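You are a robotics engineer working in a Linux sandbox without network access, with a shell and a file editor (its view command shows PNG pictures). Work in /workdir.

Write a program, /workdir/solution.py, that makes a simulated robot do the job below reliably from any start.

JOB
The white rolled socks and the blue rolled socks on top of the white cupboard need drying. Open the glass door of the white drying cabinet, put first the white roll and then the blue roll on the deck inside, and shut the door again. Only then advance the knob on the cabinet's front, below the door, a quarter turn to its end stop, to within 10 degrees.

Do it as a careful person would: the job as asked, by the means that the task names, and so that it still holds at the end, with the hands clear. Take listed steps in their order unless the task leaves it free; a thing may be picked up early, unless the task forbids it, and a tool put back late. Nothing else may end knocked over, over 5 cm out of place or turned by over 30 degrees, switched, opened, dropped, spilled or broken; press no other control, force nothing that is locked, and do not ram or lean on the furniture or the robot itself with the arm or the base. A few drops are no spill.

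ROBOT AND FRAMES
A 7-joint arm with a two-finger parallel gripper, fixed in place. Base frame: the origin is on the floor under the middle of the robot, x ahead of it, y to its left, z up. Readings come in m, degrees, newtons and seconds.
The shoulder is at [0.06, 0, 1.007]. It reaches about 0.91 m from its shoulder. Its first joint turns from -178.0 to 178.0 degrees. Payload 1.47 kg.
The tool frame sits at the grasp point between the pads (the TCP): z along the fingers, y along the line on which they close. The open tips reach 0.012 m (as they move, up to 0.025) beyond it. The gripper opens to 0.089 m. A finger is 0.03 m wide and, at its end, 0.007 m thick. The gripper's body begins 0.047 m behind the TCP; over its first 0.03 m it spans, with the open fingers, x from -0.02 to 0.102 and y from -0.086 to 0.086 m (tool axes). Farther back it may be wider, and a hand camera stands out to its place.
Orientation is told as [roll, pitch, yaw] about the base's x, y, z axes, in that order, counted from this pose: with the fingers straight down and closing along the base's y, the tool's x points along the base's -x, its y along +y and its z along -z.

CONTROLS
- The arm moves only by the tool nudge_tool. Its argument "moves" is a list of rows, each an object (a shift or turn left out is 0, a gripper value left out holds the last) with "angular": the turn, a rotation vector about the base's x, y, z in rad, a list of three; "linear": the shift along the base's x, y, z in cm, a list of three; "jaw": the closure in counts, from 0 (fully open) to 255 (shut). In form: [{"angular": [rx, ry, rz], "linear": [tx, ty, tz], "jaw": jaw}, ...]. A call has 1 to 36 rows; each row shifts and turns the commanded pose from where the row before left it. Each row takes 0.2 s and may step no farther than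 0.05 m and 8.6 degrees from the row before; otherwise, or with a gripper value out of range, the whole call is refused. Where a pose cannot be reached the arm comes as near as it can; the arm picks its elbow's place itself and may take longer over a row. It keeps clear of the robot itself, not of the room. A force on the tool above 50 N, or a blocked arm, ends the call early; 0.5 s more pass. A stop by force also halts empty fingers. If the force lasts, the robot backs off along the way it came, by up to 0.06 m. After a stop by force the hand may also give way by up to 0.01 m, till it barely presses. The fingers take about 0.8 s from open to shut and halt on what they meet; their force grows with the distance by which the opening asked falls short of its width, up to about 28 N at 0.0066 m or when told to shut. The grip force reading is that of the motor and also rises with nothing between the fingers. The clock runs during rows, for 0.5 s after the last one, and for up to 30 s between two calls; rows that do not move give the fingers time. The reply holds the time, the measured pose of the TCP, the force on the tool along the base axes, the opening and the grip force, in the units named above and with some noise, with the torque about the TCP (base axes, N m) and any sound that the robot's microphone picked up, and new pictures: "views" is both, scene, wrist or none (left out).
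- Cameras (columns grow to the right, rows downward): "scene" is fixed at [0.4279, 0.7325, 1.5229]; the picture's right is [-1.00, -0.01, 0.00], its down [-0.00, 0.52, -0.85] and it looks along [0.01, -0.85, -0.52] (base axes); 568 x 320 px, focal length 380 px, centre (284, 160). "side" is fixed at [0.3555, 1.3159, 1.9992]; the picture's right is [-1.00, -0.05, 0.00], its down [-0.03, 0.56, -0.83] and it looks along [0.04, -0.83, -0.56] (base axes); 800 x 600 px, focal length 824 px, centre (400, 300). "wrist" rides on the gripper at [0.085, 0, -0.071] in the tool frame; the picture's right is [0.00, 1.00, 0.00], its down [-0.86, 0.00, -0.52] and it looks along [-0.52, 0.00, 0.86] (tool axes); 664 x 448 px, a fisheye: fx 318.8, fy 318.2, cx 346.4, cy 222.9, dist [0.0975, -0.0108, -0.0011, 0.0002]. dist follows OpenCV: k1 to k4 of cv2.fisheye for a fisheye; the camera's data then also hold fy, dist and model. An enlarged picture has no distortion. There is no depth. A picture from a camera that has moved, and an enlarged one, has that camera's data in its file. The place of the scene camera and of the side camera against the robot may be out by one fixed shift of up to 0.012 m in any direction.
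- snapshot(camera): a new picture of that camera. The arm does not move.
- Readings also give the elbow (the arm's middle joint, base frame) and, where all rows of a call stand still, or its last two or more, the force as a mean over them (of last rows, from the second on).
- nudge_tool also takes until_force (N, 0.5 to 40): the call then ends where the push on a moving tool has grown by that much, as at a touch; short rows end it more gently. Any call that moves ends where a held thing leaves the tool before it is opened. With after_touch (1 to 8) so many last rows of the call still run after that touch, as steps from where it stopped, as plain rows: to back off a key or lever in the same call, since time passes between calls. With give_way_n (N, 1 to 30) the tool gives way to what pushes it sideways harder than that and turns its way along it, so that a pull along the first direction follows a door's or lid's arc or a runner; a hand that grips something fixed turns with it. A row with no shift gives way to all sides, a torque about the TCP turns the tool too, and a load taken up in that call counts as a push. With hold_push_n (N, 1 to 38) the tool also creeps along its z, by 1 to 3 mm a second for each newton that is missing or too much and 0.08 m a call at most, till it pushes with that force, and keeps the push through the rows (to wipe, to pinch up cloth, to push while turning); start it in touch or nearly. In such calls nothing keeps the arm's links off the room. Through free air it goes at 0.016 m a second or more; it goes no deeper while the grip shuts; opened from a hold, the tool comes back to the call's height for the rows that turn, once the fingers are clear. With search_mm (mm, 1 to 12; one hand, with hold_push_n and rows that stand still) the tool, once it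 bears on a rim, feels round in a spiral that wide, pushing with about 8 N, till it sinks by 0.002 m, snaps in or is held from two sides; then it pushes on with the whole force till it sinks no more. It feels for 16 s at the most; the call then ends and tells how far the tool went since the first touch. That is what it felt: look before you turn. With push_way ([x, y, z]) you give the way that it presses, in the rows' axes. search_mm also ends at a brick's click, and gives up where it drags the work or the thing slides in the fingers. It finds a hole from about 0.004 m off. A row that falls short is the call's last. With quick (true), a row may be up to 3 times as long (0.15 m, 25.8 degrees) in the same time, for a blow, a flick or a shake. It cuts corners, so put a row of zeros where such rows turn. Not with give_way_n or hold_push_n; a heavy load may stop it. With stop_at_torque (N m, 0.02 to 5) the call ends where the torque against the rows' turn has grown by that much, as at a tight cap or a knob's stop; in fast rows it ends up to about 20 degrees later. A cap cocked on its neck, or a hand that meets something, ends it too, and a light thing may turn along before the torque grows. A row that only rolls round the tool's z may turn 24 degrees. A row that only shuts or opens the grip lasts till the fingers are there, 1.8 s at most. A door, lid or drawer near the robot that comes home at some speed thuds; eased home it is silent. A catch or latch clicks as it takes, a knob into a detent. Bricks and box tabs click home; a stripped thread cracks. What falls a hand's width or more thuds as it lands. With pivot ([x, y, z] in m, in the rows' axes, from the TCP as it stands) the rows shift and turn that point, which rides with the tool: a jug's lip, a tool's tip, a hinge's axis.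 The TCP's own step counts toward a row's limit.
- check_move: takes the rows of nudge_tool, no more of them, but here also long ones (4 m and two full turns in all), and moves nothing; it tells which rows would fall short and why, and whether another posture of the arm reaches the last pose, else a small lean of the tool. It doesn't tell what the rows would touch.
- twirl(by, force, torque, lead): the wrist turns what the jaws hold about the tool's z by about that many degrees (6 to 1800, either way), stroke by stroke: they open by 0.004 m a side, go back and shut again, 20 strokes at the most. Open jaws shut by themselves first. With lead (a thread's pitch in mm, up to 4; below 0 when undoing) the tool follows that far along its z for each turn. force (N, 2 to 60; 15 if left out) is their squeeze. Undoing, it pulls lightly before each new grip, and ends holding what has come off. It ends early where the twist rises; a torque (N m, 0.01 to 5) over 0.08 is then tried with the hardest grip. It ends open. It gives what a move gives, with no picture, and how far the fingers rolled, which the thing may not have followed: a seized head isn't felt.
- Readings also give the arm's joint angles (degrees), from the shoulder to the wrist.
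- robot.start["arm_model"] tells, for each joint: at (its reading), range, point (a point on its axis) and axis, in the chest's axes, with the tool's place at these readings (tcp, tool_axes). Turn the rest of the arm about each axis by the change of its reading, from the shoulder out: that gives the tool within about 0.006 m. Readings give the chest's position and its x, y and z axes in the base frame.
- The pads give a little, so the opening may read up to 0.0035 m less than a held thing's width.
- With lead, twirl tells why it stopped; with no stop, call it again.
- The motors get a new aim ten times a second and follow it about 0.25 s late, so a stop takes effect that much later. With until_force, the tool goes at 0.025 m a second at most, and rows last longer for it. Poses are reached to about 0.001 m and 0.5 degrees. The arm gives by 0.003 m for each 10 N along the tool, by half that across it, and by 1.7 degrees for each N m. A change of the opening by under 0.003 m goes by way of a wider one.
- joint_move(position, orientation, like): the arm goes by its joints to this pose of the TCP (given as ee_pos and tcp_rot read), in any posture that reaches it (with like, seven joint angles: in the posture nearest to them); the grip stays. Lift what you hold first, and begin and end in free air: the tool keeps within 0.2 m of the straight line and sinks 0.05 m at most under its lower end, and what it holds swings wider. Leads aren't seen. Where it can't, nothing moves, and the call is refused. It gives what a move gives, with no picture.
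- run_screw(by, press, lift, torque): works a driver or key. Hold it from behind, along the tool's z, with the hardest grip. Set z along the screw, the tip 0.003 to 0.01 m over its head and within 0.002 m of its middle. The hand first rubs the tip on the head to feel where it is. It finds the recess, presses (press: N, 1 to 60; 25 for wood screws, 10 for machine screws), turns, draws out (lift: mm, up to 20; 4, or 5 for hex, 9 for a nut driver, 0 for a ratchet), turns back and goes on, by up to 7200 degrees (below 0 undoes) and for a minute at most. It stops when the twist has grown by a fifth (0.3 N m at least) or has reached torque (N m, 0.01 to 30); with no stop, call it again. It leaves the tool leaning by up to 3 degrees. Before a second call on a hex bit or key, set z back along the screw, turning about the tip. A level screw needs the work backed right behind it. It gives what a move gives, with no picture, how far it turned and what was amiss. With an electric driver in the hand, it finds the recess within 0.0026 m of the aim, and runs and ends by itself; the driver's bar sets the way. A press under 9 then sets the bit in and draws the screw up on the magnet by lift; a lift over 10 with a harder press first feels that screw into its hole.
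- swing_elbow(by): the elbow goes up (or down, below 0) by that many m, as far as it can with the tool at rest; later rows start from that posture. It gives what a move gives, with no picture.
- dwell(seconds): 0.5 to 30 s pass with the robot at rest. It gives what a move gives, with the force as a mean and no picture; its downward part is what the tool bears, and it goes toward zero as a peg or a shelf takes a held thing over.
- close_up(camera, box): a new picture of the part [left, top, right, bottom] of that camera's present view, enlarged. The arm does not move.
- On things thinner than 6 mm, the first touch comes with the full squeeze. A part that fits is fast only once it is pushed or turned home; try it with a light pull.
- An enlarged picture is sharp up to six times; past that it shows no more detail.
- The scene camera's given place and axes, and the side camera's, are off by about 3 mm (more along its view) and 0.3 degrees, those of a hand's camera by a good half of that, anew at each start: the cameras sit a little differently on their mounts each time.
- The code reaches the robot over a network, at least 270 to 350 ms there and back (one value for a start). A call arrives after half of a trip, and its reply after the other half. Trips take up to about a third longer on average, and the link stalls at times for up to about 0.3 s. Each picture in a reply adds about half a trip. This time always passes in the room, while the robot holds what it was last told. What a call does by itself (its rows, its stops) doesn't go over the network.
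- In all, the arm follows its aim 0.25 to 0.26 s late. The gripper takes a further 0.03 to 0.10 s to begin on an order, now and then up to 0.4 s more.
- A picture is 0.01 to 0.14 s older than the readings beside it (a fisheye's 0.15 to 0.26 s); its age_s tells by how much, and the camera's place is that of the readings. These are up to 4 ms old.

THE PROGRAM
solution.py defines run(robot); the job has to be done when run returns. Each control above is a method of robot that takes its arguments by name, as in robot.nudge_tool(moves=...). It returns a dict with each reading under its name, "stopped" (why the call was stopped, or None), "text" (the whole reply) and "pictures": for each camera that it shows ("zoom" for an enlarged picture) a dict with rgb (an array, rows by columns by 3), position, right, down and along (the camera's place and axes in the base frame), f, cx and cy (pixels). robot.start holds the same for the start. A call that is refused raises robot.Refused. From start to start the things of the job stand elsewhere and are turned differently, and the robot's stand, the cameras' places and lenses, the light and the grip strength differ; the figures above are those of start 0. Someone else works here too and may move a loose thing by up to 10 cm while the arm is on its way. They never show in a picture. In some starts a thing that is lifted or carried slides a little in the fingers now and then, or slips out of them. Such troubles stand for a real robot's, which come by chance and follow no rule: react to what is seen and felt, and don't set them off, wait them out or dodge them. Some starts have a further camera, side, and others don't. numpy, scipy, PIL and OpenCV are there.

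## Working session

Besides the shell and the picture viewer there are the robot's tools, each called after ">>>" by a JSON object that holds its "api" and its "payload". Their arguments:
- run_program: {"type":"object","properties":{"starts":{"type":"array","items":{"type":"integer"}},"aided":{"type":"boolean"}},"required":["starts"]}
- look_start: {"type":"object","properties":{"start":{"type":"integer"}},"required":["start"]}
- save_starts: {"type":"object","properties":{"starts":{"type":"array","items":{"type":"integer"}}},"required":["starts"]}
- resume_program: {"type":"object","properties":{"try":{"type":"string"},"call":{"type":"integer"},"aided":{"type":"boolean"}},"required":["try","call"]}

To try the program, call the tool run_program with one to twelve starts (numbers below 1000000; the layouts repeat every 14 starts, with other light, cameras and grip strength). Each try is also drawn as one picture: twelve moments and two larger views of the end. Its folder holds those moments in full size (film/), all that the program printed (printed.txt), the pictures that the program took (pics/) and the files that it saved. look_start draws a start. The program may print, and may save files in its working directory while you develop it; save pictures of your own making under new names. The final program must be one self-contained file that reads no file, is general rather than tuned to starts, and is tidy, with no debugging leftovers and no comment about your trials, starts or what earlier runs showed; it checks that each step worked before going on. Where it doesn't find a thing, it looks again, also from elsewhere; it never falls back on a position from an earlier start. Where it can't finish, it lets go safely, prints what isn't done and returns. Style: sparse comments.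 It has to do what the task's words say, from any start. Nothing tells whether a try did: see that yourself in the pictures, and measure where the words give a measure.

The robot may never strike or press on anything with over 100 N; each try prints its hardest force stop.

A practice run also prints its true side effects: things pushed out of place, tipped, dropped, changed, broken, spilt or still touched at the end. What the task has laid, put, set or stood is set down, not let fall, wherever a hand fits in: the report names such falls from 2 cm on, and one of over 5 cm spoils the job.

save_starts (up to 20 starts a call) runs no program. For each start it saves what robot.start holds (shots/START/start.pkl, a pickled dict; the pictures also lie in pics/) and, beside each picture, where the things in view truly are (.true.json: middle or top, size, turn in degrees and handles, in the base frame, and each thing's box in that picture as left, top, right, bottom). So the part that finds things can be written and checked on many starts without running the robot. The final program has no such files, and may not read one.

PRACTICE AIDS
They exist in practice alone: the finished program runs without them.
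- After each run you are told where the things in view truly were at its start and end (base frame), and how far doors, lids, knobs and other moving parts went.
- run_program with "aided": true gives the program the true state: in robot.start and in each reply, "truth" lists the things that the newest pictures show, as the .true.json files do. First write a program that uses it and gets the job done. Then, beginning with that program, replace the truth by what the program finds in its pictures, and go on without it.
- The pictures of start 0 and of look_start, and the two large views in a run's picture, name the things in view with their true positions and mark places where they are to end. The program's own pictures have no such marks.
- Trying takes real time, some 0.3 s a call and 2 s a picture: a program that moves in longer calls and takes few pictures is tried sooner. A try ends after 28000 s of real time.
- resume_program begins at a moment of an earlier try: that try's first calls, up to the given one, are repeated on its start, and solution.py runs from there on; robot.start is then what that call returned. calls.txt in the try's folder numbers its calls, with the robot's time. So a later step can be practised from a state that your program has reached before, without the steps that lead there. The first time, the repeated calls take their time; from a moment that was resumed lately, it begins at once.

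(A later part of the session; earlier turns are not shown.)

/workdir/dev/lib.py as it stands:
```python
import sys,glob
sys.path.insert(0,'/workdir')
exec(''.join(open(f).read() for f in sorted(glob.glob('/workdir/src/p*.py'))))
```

>>> {"api": "run_program", "payload": {"starts": [250,251,252,253,254,255,256,257,258,259,260,261]}}

```text
start 250: the program ran to its end; ended at 508 s after 167 calls; force stops 0; side effects: none; picture: runs/044_start250/film.png
truly, at the start (base frame, m): shoe dryer door middle [0.695, -0.128, 0.985], turned to 0.0 degrees (shut 0.0, open 110.0); rolled socks middle [0.439, 0.234, 0.83], turned 11.0 degrees; shoe dryer top [0.812, 0.006, 0.864], turned -45.0 degrees; rolled socks middle [0.629, 0.147, 0.83], turned 50.0 degrees; shoe dryer knob middle [0.728, -0.181, 0.829], turned to 0.0 degrees (shut 0.0, open 90.0)
truly, at the end (base frame, m): shoe dryer door middle [0.695, -0.128, 0.985], turned to 0.0 degrees (shut 0.0, open 110.0); rolled socks middle [0.787, -0.102, 0.894], turned 35.0 degrees; shoe dryer top [0.812, 0.006, 0.864], turned -45.0 degrees; rolled socks middle [0.712, -0.011, 0.894], turned -125.0 degrees; shoe dryer knob middle [0.728, -0.181, 0.829], turned to 90.0 degrees (shut 0.0, open 90.0); shoe drying cabinet middle [0.815, 0.009, 0.951], turned -45.0 degrees
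truly, parts that move: shoe dryer door turns from 0 (shut) to 110 (open) degrees: 0 at the start, 0 to 106.4 on the way, 0 at the end; shoe dryer knob turns from 0 (shut) to 90 (open) degrees: 0 at the start, 0 to 90 on the way, 90 at the end; top right shoe care cupboard drawer slides from 0 (shut) to 348 (open) mm: 0 at the start, 0 to 0 on the way, 0 at the end; shoe care cupboard door turns from 0 (shut) to 108 (open) degrees: 0 at the start, 0 to 0 on the way, 0 at the end; top left shoe care cupboard drawer slides from 0 (shut) to 348 (open) mm: 0 at the start, 0 to 0 on the way, 0 at the end; shoe dryer fan turns from 0 (shut) to 360 (open) degrees: -0 at the start, -0 to -0 on the way, 0 at the end; dampness needle turns from 0 (shut) to 64 (open) degrees: -0 at the start, -0 to -0 on the way, -0 at the end
Both rolls are on the deck, the door is shut and the knob is at its end stop.

start 251: the program ran to its end; ended at 480 s after 163 calls; force stops 0; side effects: none; picture: runs/044_start251/film.png
truly, at the start (base frame, m): shoe dryer door middle [0.836, 0.225, 0.985], turned to 0.0 degrees (shut 0.0, open 110.0); rolled socks middle [0.565, 0.637, 0.83], turned 122.0 degrees; rolled socks middle [0.747, 0.612, 0.83], turned -120.0 degrees; shoe dryer knob middle [0.869, 0.172, 0.829], turned to 0.0 degrees (shut 0.0, open 90.0)
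truly, at the end (base frame, m): shoe dryer door middle [0.836, 0.225, 0.985], turned to 0.0 degrees (shut 0.0, open 110.0); rolled socks middle [0.928, 0.249, 0.894], turned 33.0 degrees; shoe dryer top [0.953, 0.359, 0.864], turned -45.0 degrees; rolled socks middle [0.855, 0.323, 0.894], turned -127.0 degrees; shoe dryer knob middle [0.869, 0.172, 0.829], turned to 90.0 degrees (shut 0.0, open 90.0)
truly, parts that move: shoe dryer door turns from 0 (shut) to 110 (open) degrees: 0 at the start, 0 to 106.2 on the way, 0 at the end; shoe dryer knob turns from 0 (shut) to 90 (open) degrees: 0 at the start, 0 to 90 on the way, 90 at the end; top right shoe care cupboard drawer slides from 0 (shut) to 348 (open) mm: 0 at the start, 0 to 0 on the way, 0 at the end; top left shoe care cupboard drawer slides from 0 (shut) to 348 (open) mm: 0 at the start, 0 to 0 on the way, 0 at the end; shoe dryer fan turns from 0 (shut) to 360 (open) degrees: 0 at the start, 0 to 0 on the way, 0 at the end; dampness needle turns from 0 (shut) to 64 (open) degrees: -0 at the start, -0 to -0 on the way, -0 at the end
A roll has slipped out of the fingers.
Both rolls are on the deck, the door is shut and the knob is at its end stop.

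start 252: the program ran to its end; ended at 449 s after 142 calls; force stops 0; side effects: none; picture: runs/044_start252/film.png
truly, at the start (base frame, m): shoe dryer door middle [0.601, -0.382, 0.985], turned to 0.0 degrees (shut 0.0, open 110.0); rolled socks middle [0.603, 0.128, 0.83], turned 43.0 degrees; shoe dryer top [0.778, -0.37, 0.864], turned -90.0 degrees; rolled socks middle [0.657, -0.002, 0.83], turned -45.0 degrees; shoe dryer knob middle [0.586, -0.443, 0.829], turned to 0.0 degrees (shut 0.0, open 90.0)
truly, at the end (base frame, m): shoe dryer door middle [0.601, -0.382, 0.985], turned to 0.0 degrees (shut 0.0, open 110.0); rolled socks middle [0.682, -0.435, 0.894], turned -15.0 degrees; rolled socks middle [0.681, -0.33, 0.894], turned 0.0 degrees; shoe dryer knob middle [0.586, -0.443, 0.829], turned to 90.0 degrees (shut 0.0, open 90.0)
truly, parts that move: shoe dryer door turns from 0 (shut) to 110 (open) degrees: 0 at the start, 0 to 106.3 on the way, 0 at the end; shoe dryer knob turns from 0 (shut) to 90 (open) degrees: 0 at the start, 0 to 90 on the way, 90 at the end; top right shoe care cupboard drawer slides from 0 (shut) to 348 (open) mm: 0 at the start, 0 to 0 on the way, 0 at the end; top left shoe care cupboard drawer slides from 0 (shut) to 348 (open) mm: 0 at the start, 0 to 0 on the way, 0 at the end; shoe dryer fan turns from 0 (shut) to 360 (open) degrees: 0 at the start, 0 to 0 on the way, 0 at the end; shoe care cupboard door turns from 0 (shut) to 108 (open) degrees: 0 at the start, 0 to 0 on the way, 0 at the end; dampness needle turns from 0 (shut) to 64 (open) degrees: -0 at the start, -0 to -0 on the way, -0 at the end
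A roll has slipped out of the fingers.
Both rolls are on the deck, the door is shut and the knob is at its end stop.

start 253: the program ran to its end; ended at 296 s after 99 calls; force stops 0; side effects: none; picture: runs/044_start253/film.png
truly, at the start (base frame, m): shoe dryer door middle [0.836, 0.296, 0.985], turned to 0.0 degrees (shut 0.0, open 110.0); rolled socks middle [0.576, 0.636, 0.83], turned 90.0 degrees; shoe dryer top [0.953, 0.43, 0.864], turned -45.0 degrees; rolled socks middle [0.723, 0.772, 0.83], turned -140.0 degrees; shoe dryer knob middle [0.869, 0.243, 0.829], turned to 0.0 degrees (shut 0.0, open 90.0)
truly, at the end (base frame, m): shoe dryer door middle [0.546, 0.327, 0.985], turned to 106.3 degrees (shut 0.0, open 110.0); rolled socks middle [0.919, 0.328, 0.895], turned 37.0 degrees; shoe dryer top [0.953, 0.43, 0.864], turned -45.0 degrees; rolled socks middle [0.723, 0.772, 0.83], turned -140.0 degrees; shoe dryer knob middle [0.869, 0.243, 0.829], turned to 0.0 degrees (shut 0.0, open 90.0)
truly, parts that move: shoe dryer door turns from 0 (shut) to 110 (open) degrees: 0 at the start, 0 to 106.3 on the way, 106.3 at the end; shoe dryer knob turns from 0 (shut) to 90 (open) degrees: 0 at the start, 0 to 0 on the way, 0 at the end; top right shoe care cupboard drawer slides from 0 (shut) to 348 (open) mm: 0 at the start, 0 to 0 on the way, 0 at the end; top left shoe care cupboard drawer slides from 0 (shut) to 348 (open) mm: 0 at the start, 0 to 0 on the way, 0 at the end; shoe care cupboard door turns from 0 (shut) to 108 (open) degrees: 0 at the start, 0 to 0 on the way, 0 at the end; shoe dryer fan turns from 0 (shut) to 360 (open) degrees: 0 at the start, 0 to 0 on the way, 0 at the end
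A roll has slipped out of the fingers.
Stopped: the blue roll is out of reach. Not done: put the blue roll on the deck; shut the door; turn the knob.

start 254: the program ran to its end; ended at 402 s after 141 calls; force stops 0; side effects: none; picture: runs/044_start254/film.png
truly, at the start (base frame, m): shoe dryer door middle [0.695, 0.155, 0.985], turned to 0.0 degrees (shut 0.0, open 110.0); rolled socks middle [0.484, 0.391, 0.83], turned -24.0 degrees; rolled socks middle [0.518, 0.543, 0.83], turned 130.0 degrees; shoe dryer knob middle [0.728, 0.101, 0.829], turned to 0.0 degrees (shut 0.0, open 90.0)
truly, at the end (base frame, m): shoe dryer door middle [0.695, 0.155, 0.985], turned to 0.0 degrees (shut 0.0, open 110.0); rolled socks middle [0.816, 0.181, 0.894], turned 24.0 degrees; shoe dryer top [0.812, 0.289, 0.864], turned -45.0 degrees; rolled socks middle [0.74, 0.251, 0.895], turned -124.0 degrees; shoe dryer knob middle [0.728, 0.101, 0.829], turned to 90.0 degrees (shut 0.0, open 90.0)
truly, parts that move: shoe dryer door turns from 0 (shut) to 110 (open) degrees: 0 at the start, 0 to 106 on the way, 0 at the end; shoe dryer knob turns from 0 (shut) to 90 (open) degrees: 0 at the start, 0 to 90 on the way, 90 at the end; top right shoe care cupboard drawer slides from 0 (shut) to 348 (open) mm: 0 at the start, 0 to 0 on the way, 0 at the end; top left shoe care cupboard drawer slides from 0 (shut) to 348 (open) mm: 0 at the start, 0 to 0 on the way, 0 at the end; shoe care cupboard door turns from 0 (shut) to 108 (open) degrees: 0 at the start, 0 to 0 on the way, 0 at the end; shoe dryer fan turns from 0 (shut) to 360 (open) degrees: 0 at the start, 0 to 0 on the way, 0 at the end; dampness needle turns from 0 (shut) to 64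 (open) degrees: -0 at the start, -0 to -0 on the way, -0 at the end
Both rolls are on the deck, the door is shut and the knob is at its end stop.

start 255: the program ran to its end; ended at 394 s after 139 calls; force stops 0; side effects: none; picture: runs/044_start255/film.png
truly, at the start (base frame, m): shoe dryer door middle [0.651, -0.382, 0.985], turned to 0.0 degrees (shut 0.0, open 110.0); rolled socks middle [0.657, 0.101, 0.83], turned 77.0 degrees; shoe dryer top [0.828, -0.37, 0.864], turned -90.0 degrees; rolled socks middle [0.654, -0.068, 0.83], turned 82.0 degrees; shoe dryer knob middle [0.636, -0.443, 0.829], turned to 0.0 degrees (shut 0.0, open 90.0)
truly, at the end (base frame, m): shoe dryer door middle [0.65, -0.382, 0.985], turned to 0.0 degrees (shut 0.0, open 110.0); rolled socks middle [0.752, -0.44, 0.894], turned 160.0 degrees; rolled socks middle [0.731, -0.331, 0.895], turned -178.0 degrees; shoe dryer knob middle [0.636, -0.443, 0.829], turned to 90.0 degrees (shut 0.0, open 90.0)
truly, parts that move: shoe dryer door turns from 0 (shut) to 110 (open) degrees: 0 at the start, 0 to 105.7 on the way, 0 at the end; shoe dryer knob turns from 0 (shut) to 90 (open) degrees: 0 at the start, 0 to 90 on the way, 90 at the end; top right shoe care cupboard drawer slides from 0 (shut) to 348 (open) mm: 0 at the start, 0 to 0 on the way, 0 at the end; top left shoe care cupboard drawer slides from 0 (shut) to 348 (open) mm: 0 at the start, 0 to 0 on the way, 0 at the end; shoe care cupboard door turns from 0 (shut) to 108 (open) degrees: 0 at the start, 0 to 0 on the way, 0 at the end; shoe dryer fan turns from 0 (shut) to 360 (open) degrees: -0 at the start, -0 to -0 on the way, -0 at the end; dampness needle turns from 0 (shut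) to 64 (open) degrees: -0 at the start, -0 to -0 on the way, -0 at the end
Both rolls are on the deck, the door is shut and the knob is at its end stop.

start 256: the program ran to its end; ended at 397 s after 137 calls; force stops 0; side effects: none; picture: runs/044_start256/film.png
truly, at the start (base frame, m): shoe dryer door middle [0.582, 0.501, 0.985], turned to 0.0 degrees (shut 0.0, open 110.0); rolled socks middle [0.3, 0.501, 0.83], turned -22.0 degrees; shoe dryer top [0.57, 0.678, 0.864], turned 0.0 degrees; rolled socks middle [0.324, 0.655, 0.83], turned -127.0 degrees; shoe dryer knob middle [0.643, 0.486, 0.829], turned to 0.0 degrees (shut 0.0, open 90.0); brown polish lid middle [-0.071, 0.515, 0.819], turned 0.0 degrees; brown shoe polish tin middle [-0.071, 0.515, 0.81], turned 0.0 degrees; neutral polish lid middle [-0.163, 0.523, 0.819], turned 0.0 degrees; nail brush middle [-0.12, 0.62, 0.817], turned -6.0 degrees; neutral shoe polish tin middle [-0.163, 0.523, 0.81], turned 0.0 degrees
truly, at the end (base frame, m): shoe dryer door middle [0.582, 0.501, 0.985], turned to 0.0 degrees (shut 0.0, open 110.0); rolled socks middle [0.634, 0.591, 0.894], turned 75.0 degrees; shoe dryer top [0.57, 0.678, 0.864], turned 0.0 degrees; rolled socks middle [0.528, 0.581, 0.894], turned -81.0 degrees; shoe dryer knob middle [0.643, 0.486, 0.829], turned to 90.0 degrees (shut 0.0, open 90.0)
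truly, parts that move: shoe dryer door turns from 0 (shut) to 110 (open) degrees: 0 at the start, 0 to 106.5 on the way, 0 at the end; shoe dryer knob turns from 0 (shut) to 90 (open) degrees: 0 at the start, 0 to 90 on the way, 90 at the end; top right shoe care cupboard drawer slides from 0 (shut) to 348 (open) mm: 0 at the start, 0 to 0 on the way, 0 at the end; shoe care cupboard door turns from 0 (shut) to 108 (open) degrees: 0 at the start, 0 to 0 on the way, 0 at the end; top left shoe care cupboard drawer slides from 0 (shut) to 348 (open) mm: 0 at the start, 0 to 0 on the way, 0 at the end; shoe dryer fan turns from 0 (shut) to 360 (open) degrees: -0 at the start, -0 to -0 on the way, -0 at the end; dampness needle turns from 0 (shut) to 64 (open) degrees: -0 at the start, -0 to -0 on the way, -0 at the end
Both rolls are on the deck, the door is shut and the knob is at its end stop.

start 257: the program ran to its end; ended at 503 s after 175 calls; force stops 0; side effects: none; picture: runs/044_start257/film.png
truly, at the start (base frame, m): shoe dryer door middle [0.601, -0.382, 0.985], turned to 0.0 degrees (shut 0.0, open 110.0); rolled socks middle [0.697, -0.133, 0.83], turned -1.0 degrees; shoe dryer top [0.778, -0.37, 0.864], turned -90.0 degrees; rolled socks middle [0.613, 0.036, 0.83], turned -98.0 degrees; shoe dryer knob middle [0.586, -0.443, 0.829], turned to 0.0 degrees (shut 0.0, open 90.0)
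truly, at the end (base frame, m): shoe dryer door middle [0.6, -0.382, 0.985], turned to 0.0 degrees (shut 0.0, open 110.0); rolled socks middle [0.688, -0.44, 0.897], turned -25.0 degrees; rolled socks middle [0.699, -0.328, 0.897], turned 3.0 degrees; shoe dryer knob middle [0.586, -0.443, 0.829], turned to 90.0 degrees (shut 0.0, open 90.0)
truly, parts that move: shoe dryer door turns from 0 (shut) to 110 (open) degrees: 0 at the start, 0 to 106.1 on the way, 0 at the end; shoe dryer knob turns from 0 (shut) to 90 (open) degrees: 0 at the start, 0 to 90 on the way, 90 at the end; top right shoe care cupboard drawer slides from 0 (shut) to 348 (open) mm: 0 at the start, 0 to 0 on the way, 0 at the end; shoe dryer fan turns from 0 (shut) to 360 (open) degrees: -0 at the start, -0 to -0 on the way, -0 at the end; shoe care cupboard door turns from 0 (shut) to 108 (open) degrees: 0 at the start, 0 to 0 on the way, 0 at the end; dampness needle turns from 0 (shut) to 64 (open) degrees: -0 at the start, -0 to -0 on the way, -0 at the end; top left shoe care cupboard drawer slides from 0 (shut) to 348 (open) mm: 0 at the start, 0 to 0 on the way, 0 at the end
A roll has slipped out of the fingers.
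A roll has slipped out of the fingers.
Both rolls are on the deck, the door is shut and the knob is at its end stop.

start 258: the program ran to its end; ended at 453 s after 163 calls; force stops 0; side effects: none; picture: runs/044_start258/film.png
truly, at the start (base frame, m): shoe dryer door middle [0.836, 0.225, 0.985], turned to 0.0 degrees (shut 0.0, open 110.0); rolled socks middle [0.775, 0.544, 0.83], turned 95.0 degrees; rolled socks middle [0.501, 0.551, 0.83], turned -41.0 degrees; shoe dryer knob middle [0.869, 0.172, 0.829], turned to 0.0 degrees (shut 0.0, open 90.0)
truly, at the end (base frame, m): shoe dryer door middle [0.836, 0.225, 0.985], turned to 0.0 degrees (shut 0.0, open 110.0); rolled socks middle [0.935, 0.243, 0.895], turned 19.0 degrees; shoe dryer top [0.953, 0.36, 0.864], turned -45.0 degrees; rolled socks middle [0.875, 0.317, 0.894], turned 31.0 degrees; shoe dryer knob middle [0.869, 0.172, 0.829], turned to 90.0 degrees (shut 0.0, open 90.0)
truly, parts that move: shoe dryer door turns from 0 (shut) to 110 (open) degrees: 0 at the start, 0 to 106.7 on the way, 0 at the end; shoe dryer knob turns from 0 (shut) to 90 (open) degrees: 0 at the start, 0 to 90 on the way, 90 at the end; shoe dryer fan turns from 0 (shut) to 360 (open) degrees: -0 at the start, -0 to -0 on the way, -0 at the end; top right shoe care cupboard drawer slides from 0 (shut) to 348 (open) mm: 0 at the start, 0 to 0 on the way, 0 at the end; shoe care cupboard door turns from 0 (shut) to 108 (open) degrees: 0 at the start, 0 to 0 on the way, 0 at the end; top left shoe care cupboard drawer slides from 0 (shut) to 348 (open) mm: 0 at the start, 0 to 0 on the way, 0 at the end; dampness needle turns from 0 (shut) to 64 (open) degrees: -0 at the start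, -0 to -0 on the way, -0 at the end
Both rolls are on the deck, the door is shut and the knob is at its end stop.

start 259: the program ran to its end; ended at 367 s after 131 calls; force stops 0; side effects: none; picture: runs/044_start259/film.png
truly, at the start (base frame, m): shoe dryer door middle [0.532, 0.451, 0.985], turned to 0.0 degrees (shut 0.0, open 110.0); rolled socks middle [0.122, 0.611, 0.83], turned 87.0 degrees; shoe dryer top [0.52, 0.628, 0.864], turned 0.0 degrees; rolled socks middle [0.019, 0.555, 0.83], turned -10.0 degrees; shoe dryer knob middle [0.593, 0.436, 0.829], turned to 0.0 degrees (shut 0.0, open 90.0)
truly, at the end (base frame, m): shoe dryer door middle [0.532, 0.451, 0.985], turned to 0.0 degrees (shut 0.0, open 110.0); rolled socks middle [0.568, 0.534, 0.895], turned 83.0 degrees; shoe dryer top [0.52, 0.628, 0.864], turned 0.0 degrees; rolled socks middle [0.441, 0.548, 0.894], turned -72.0 degrees; shoe dryer knob middle [0.593, 0.436, 0.829], turned to 90.0 degrees (shut 0.0, open 90.0)
truly, parts that move: shoe dryer door turns from 0 (shut) to 110 (open) degrees: 0 at the start, 0 to 106.1 on the way, 0 at the end; shoe dryer knob turns from 0 (shut) to 90 (open) degrees: 0 at the start, 0 to 90 on the way, 90 at the end; top right shoe care cupboard drawer slides from 0 (shut) to 348 (open) mm: 0 at the start, 0 to 0 on the way, 0 at the end; top left shoe care cupboard drawer slides from 0 (shut) to 348 (open) mm: 0 at the start, 0 to 0 on the way, 0 at the end; shoe dryer fan turns from 0 (shut) to 360 (open) degrees: -0 at the start, -0 to -0 on the way, 0 at the end; dampness needle turns from 0 (shut) to 64 (open) degrees: -0 at the start, -0 to -0 on the way, -0 at the end
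Both rolls are on the deck, the door is shut and the knob is at its end stop.

start 260: the program ran to its end; ended at 391 s after 135 calls; force stops 0; side effects: none; picture: runs/044_start260/film.png
truly, at the start (base frame, m): shoe dryer door middle [0.651, -0.432, 0.985], turned to 0.0 degrees (shut 0.0, open 110.0); rolled socks middle [0.799, -0.141, 0.83], turned 161.0 degrees; shoe dryer top [0.828, -0.42, 0.864], turned -90.0 degrees; rolled socks middle [0.679, -0.012, 0.83], turned -161.0 degrees; shoe dryer knob middle [0.636, -0.493, 0.829], turned to 0.0 degrees (shut 0.0, open 90.0)
truly, at the end (base frame, m): shoe dryer door middle [0.651, -0.432, 0.985], turned to 0.0 degrees (shut 0.0, open 110.0); rolled socks middle [0.737, -0.476, 0.894], turned 162.0 degrees; rolled socks middle [0.735, -0.364, 0.894], turned -163.0 degrees; shoe dryer knob middle [0.636, -0.493, 0.829], turned to 90.0 degrees (shut 0.0, open 90.0)
truly, parts that move: shoe dryer door turns from 0 (shut) to 110 (open) degrees: 0 at the start, 0 to 106.5 on the way, 0 at the end; shoe dryer knob turns from 0 (shut) to 90 (open) degrees: 0 at the start, 0 to 90 on the way, 90 at the end; top right shoe care cupboard drawer slides from 0 (shut) to 348 (open) mm: 0 at the start, 0 to 0 on the way, 0 at the end; shoe dryer fan turns from 0 (shut) to 360 (open) degrees: -0 at the start, -0 to -0 on the way, -0 at the end; top left shoe care cupboard drawer slides from 0 (shut) to 348 (open) mm: 0 at the start, 0 to 0 on the way, 0 at the end; shoe care cupboard door turns from 0 (shut) to 108 (open) degrees: 0 at the start, 0 to 0 on the way, 0 at the end; dampness needle turns from 0 (shut) to 64 (open) degrees: -0 at the start, -0 to -0 on the way,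 -0 at the end
Both rolls are on the deck, the door is shut and the knob is at its end stop.

start 261: the program ran to its end; ended at 552 s after 204 calls; force stops 0; side effects: none; picture: runs/044_start261/film.png
truly, at the start (base frame, m): shoe dryer door middle [0.836, 0.225, 0.985], turned to 0.0 degrees (shut 0.0, open 110.0); rolled socks middle [0.59, 0.547, 0.83], turned -82.0 degrees; rolled socks middle [0.732, 0.623, 0.83], turned -138.0 degrees; shoe dryer knob middle [0.869, 0.172, 0.829], turned to 0.0 degrees (shut 0.0, open 90.0)
truly, at the end (base frame, m): shoe dryer door middle [0.836, 0.226, 0.985], turned to 0.0 degrees (shut 0.0, open 110.0); rolled socks middle [0.927, 0.25, 0.894], turned -145.0 degrees; shoe dryer top [0.953, 0.36, 0.864], turned -45.0 degrees; rolled socks middle [0.853, 0.342, 0.894], turned 50.0 degrees; shoe dryer knob middle [0.869, 0.172, 0.829], turned to 90.0 degrees (shut 0.0, open 90.0)
truly, parts that move: shoe dryer door turns from 0 (shut) to 110 (open) degrees: 0 at the start, 0 to 106.7 on the way, 0 at the end; shoe dryer knob turns from 0 (shut) to 90 (open) degrees: 0 at the start, 0 to 90 on the way, 90 at the end; top left shoe care cupboard drawer slides from 0 (shut) to 348 (open) mm: 0 at the start, 0 to 0 on the way, 0 at the end; shoe care cupboard door turns from 0 (shut) to 108 (open) degrees: 0 at the start, 0 to 0 on the way, 0 at the end; top right shoe care cupboard drawer slides from 0 (shut) to 348 (open) mm: 0 at the start, 0 to 0 on the way, 0 at the end; shoe dryer fan turns from 0 (shut) to 360 (open) degrees: 0 at the start, 0 to 0 on the way, 0 at the end; dampness needle turns from 0 (shut) to 64 (open) degrees: -0 at the start, -0 to -0 on the way, -0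 at the end
A roll has slipped out of the fingers.
A roll has slipped out of the fingers.
Both rolls are on the deck, the door is shut and the knob is at its end stop.
```

```bash
cd /workdir; md5sum solution.py runs/044_start261/solution.py; cat src/p*.py | md5sum; pgrep -af fake.py; grep -c slipped runs/044_start*/printed.txt; tail -n 1 /tmp/fake2.txt
```

```text
2c4d13592a6e2e1bf6435cf5e6aaeafe  solution.py
2c4d13592a6e2e1bf6435cf5e6aaeafe  runs/044_start261/solution.py
2c4d13592a6e2e1bf6435cf5e6aaeafe  -
runs/044_start250/printed.txt:0
runs/044_start251/printed.txt:1
runs/044_start252/printed.txt:1
runs/044_start253/printed.txt:1
runs/044_start254/printed.txt:0
runs/044_start255/printed.txt:0
runs/044_start256/printed.txt:0
runs/044_start257/printed.txt:2
runs/044_start258/printed.txt:0
runs/044_start259/printed.txt:0
runs/044_start260/printed.txt:0
runs/044_start261/printed.txt:2
126 [-0.702  0.208] 45 [0.207 0.075] 86 [0.027 0.085] 57 t 162 cpu 12 least 0.013 [-0.297 -0.109  1.   ] n 1 len 0.39 noroute 0 noway 39 Stopped: the white roll is out of reach. Not done: put the white roll on the deck; put the blue roll on the deck; shut the door; turn the knob.
```

View /workdir/runs/044_start257/film.png

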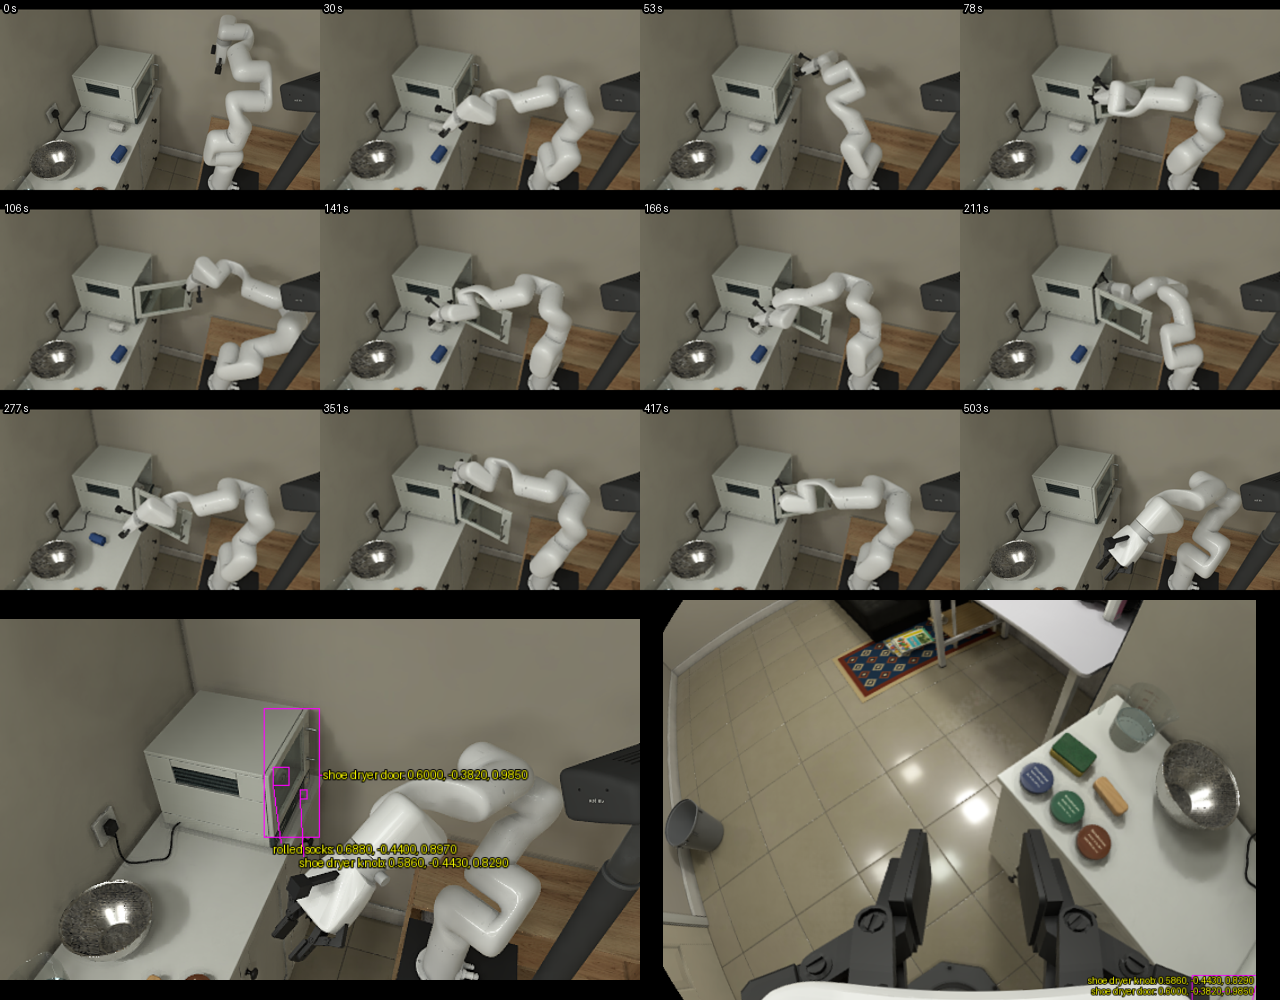

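View /workdir/runs/044_start261/film.png

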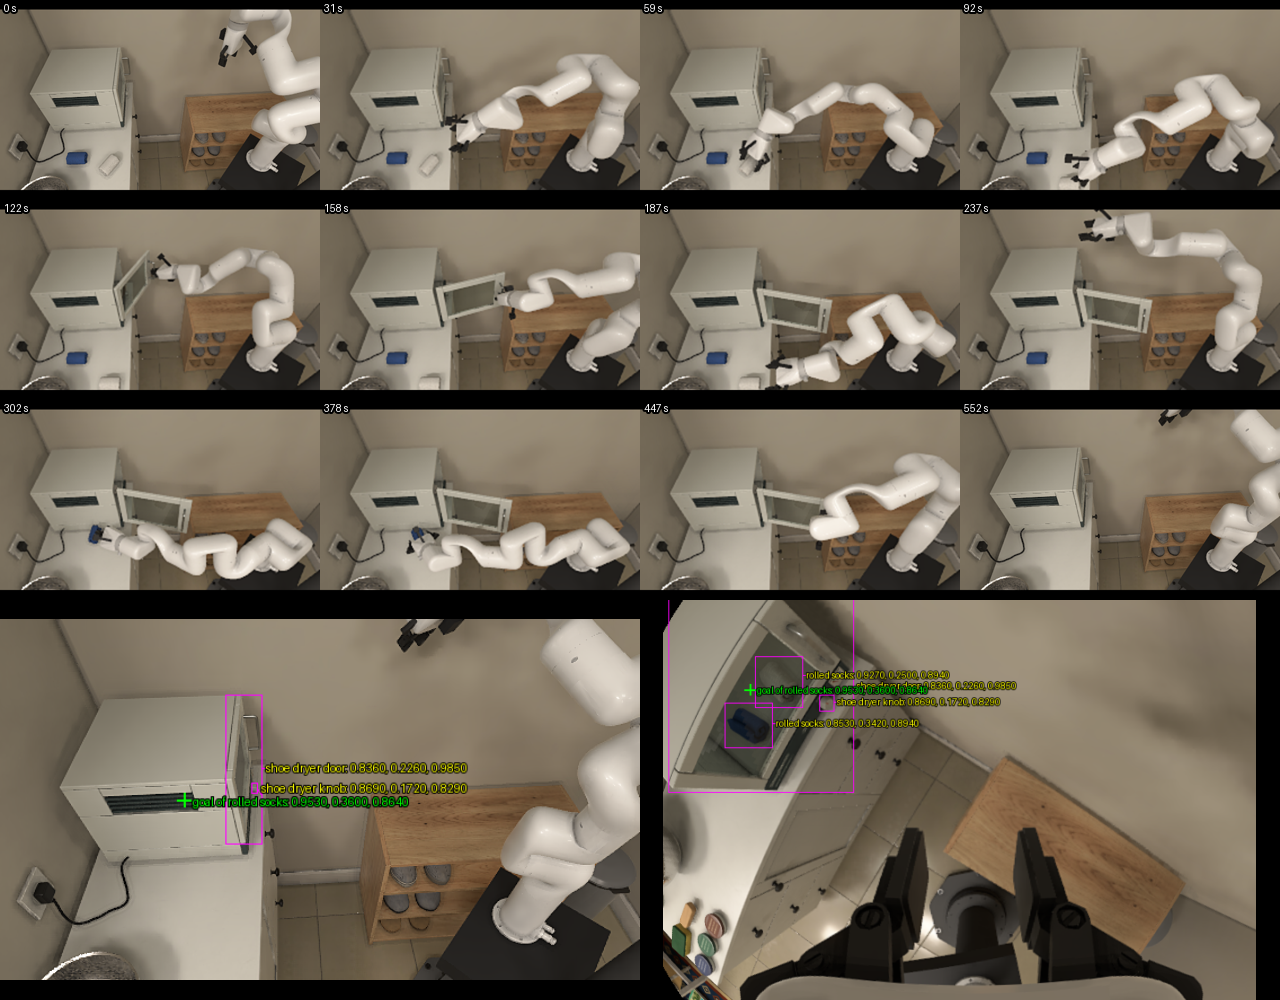

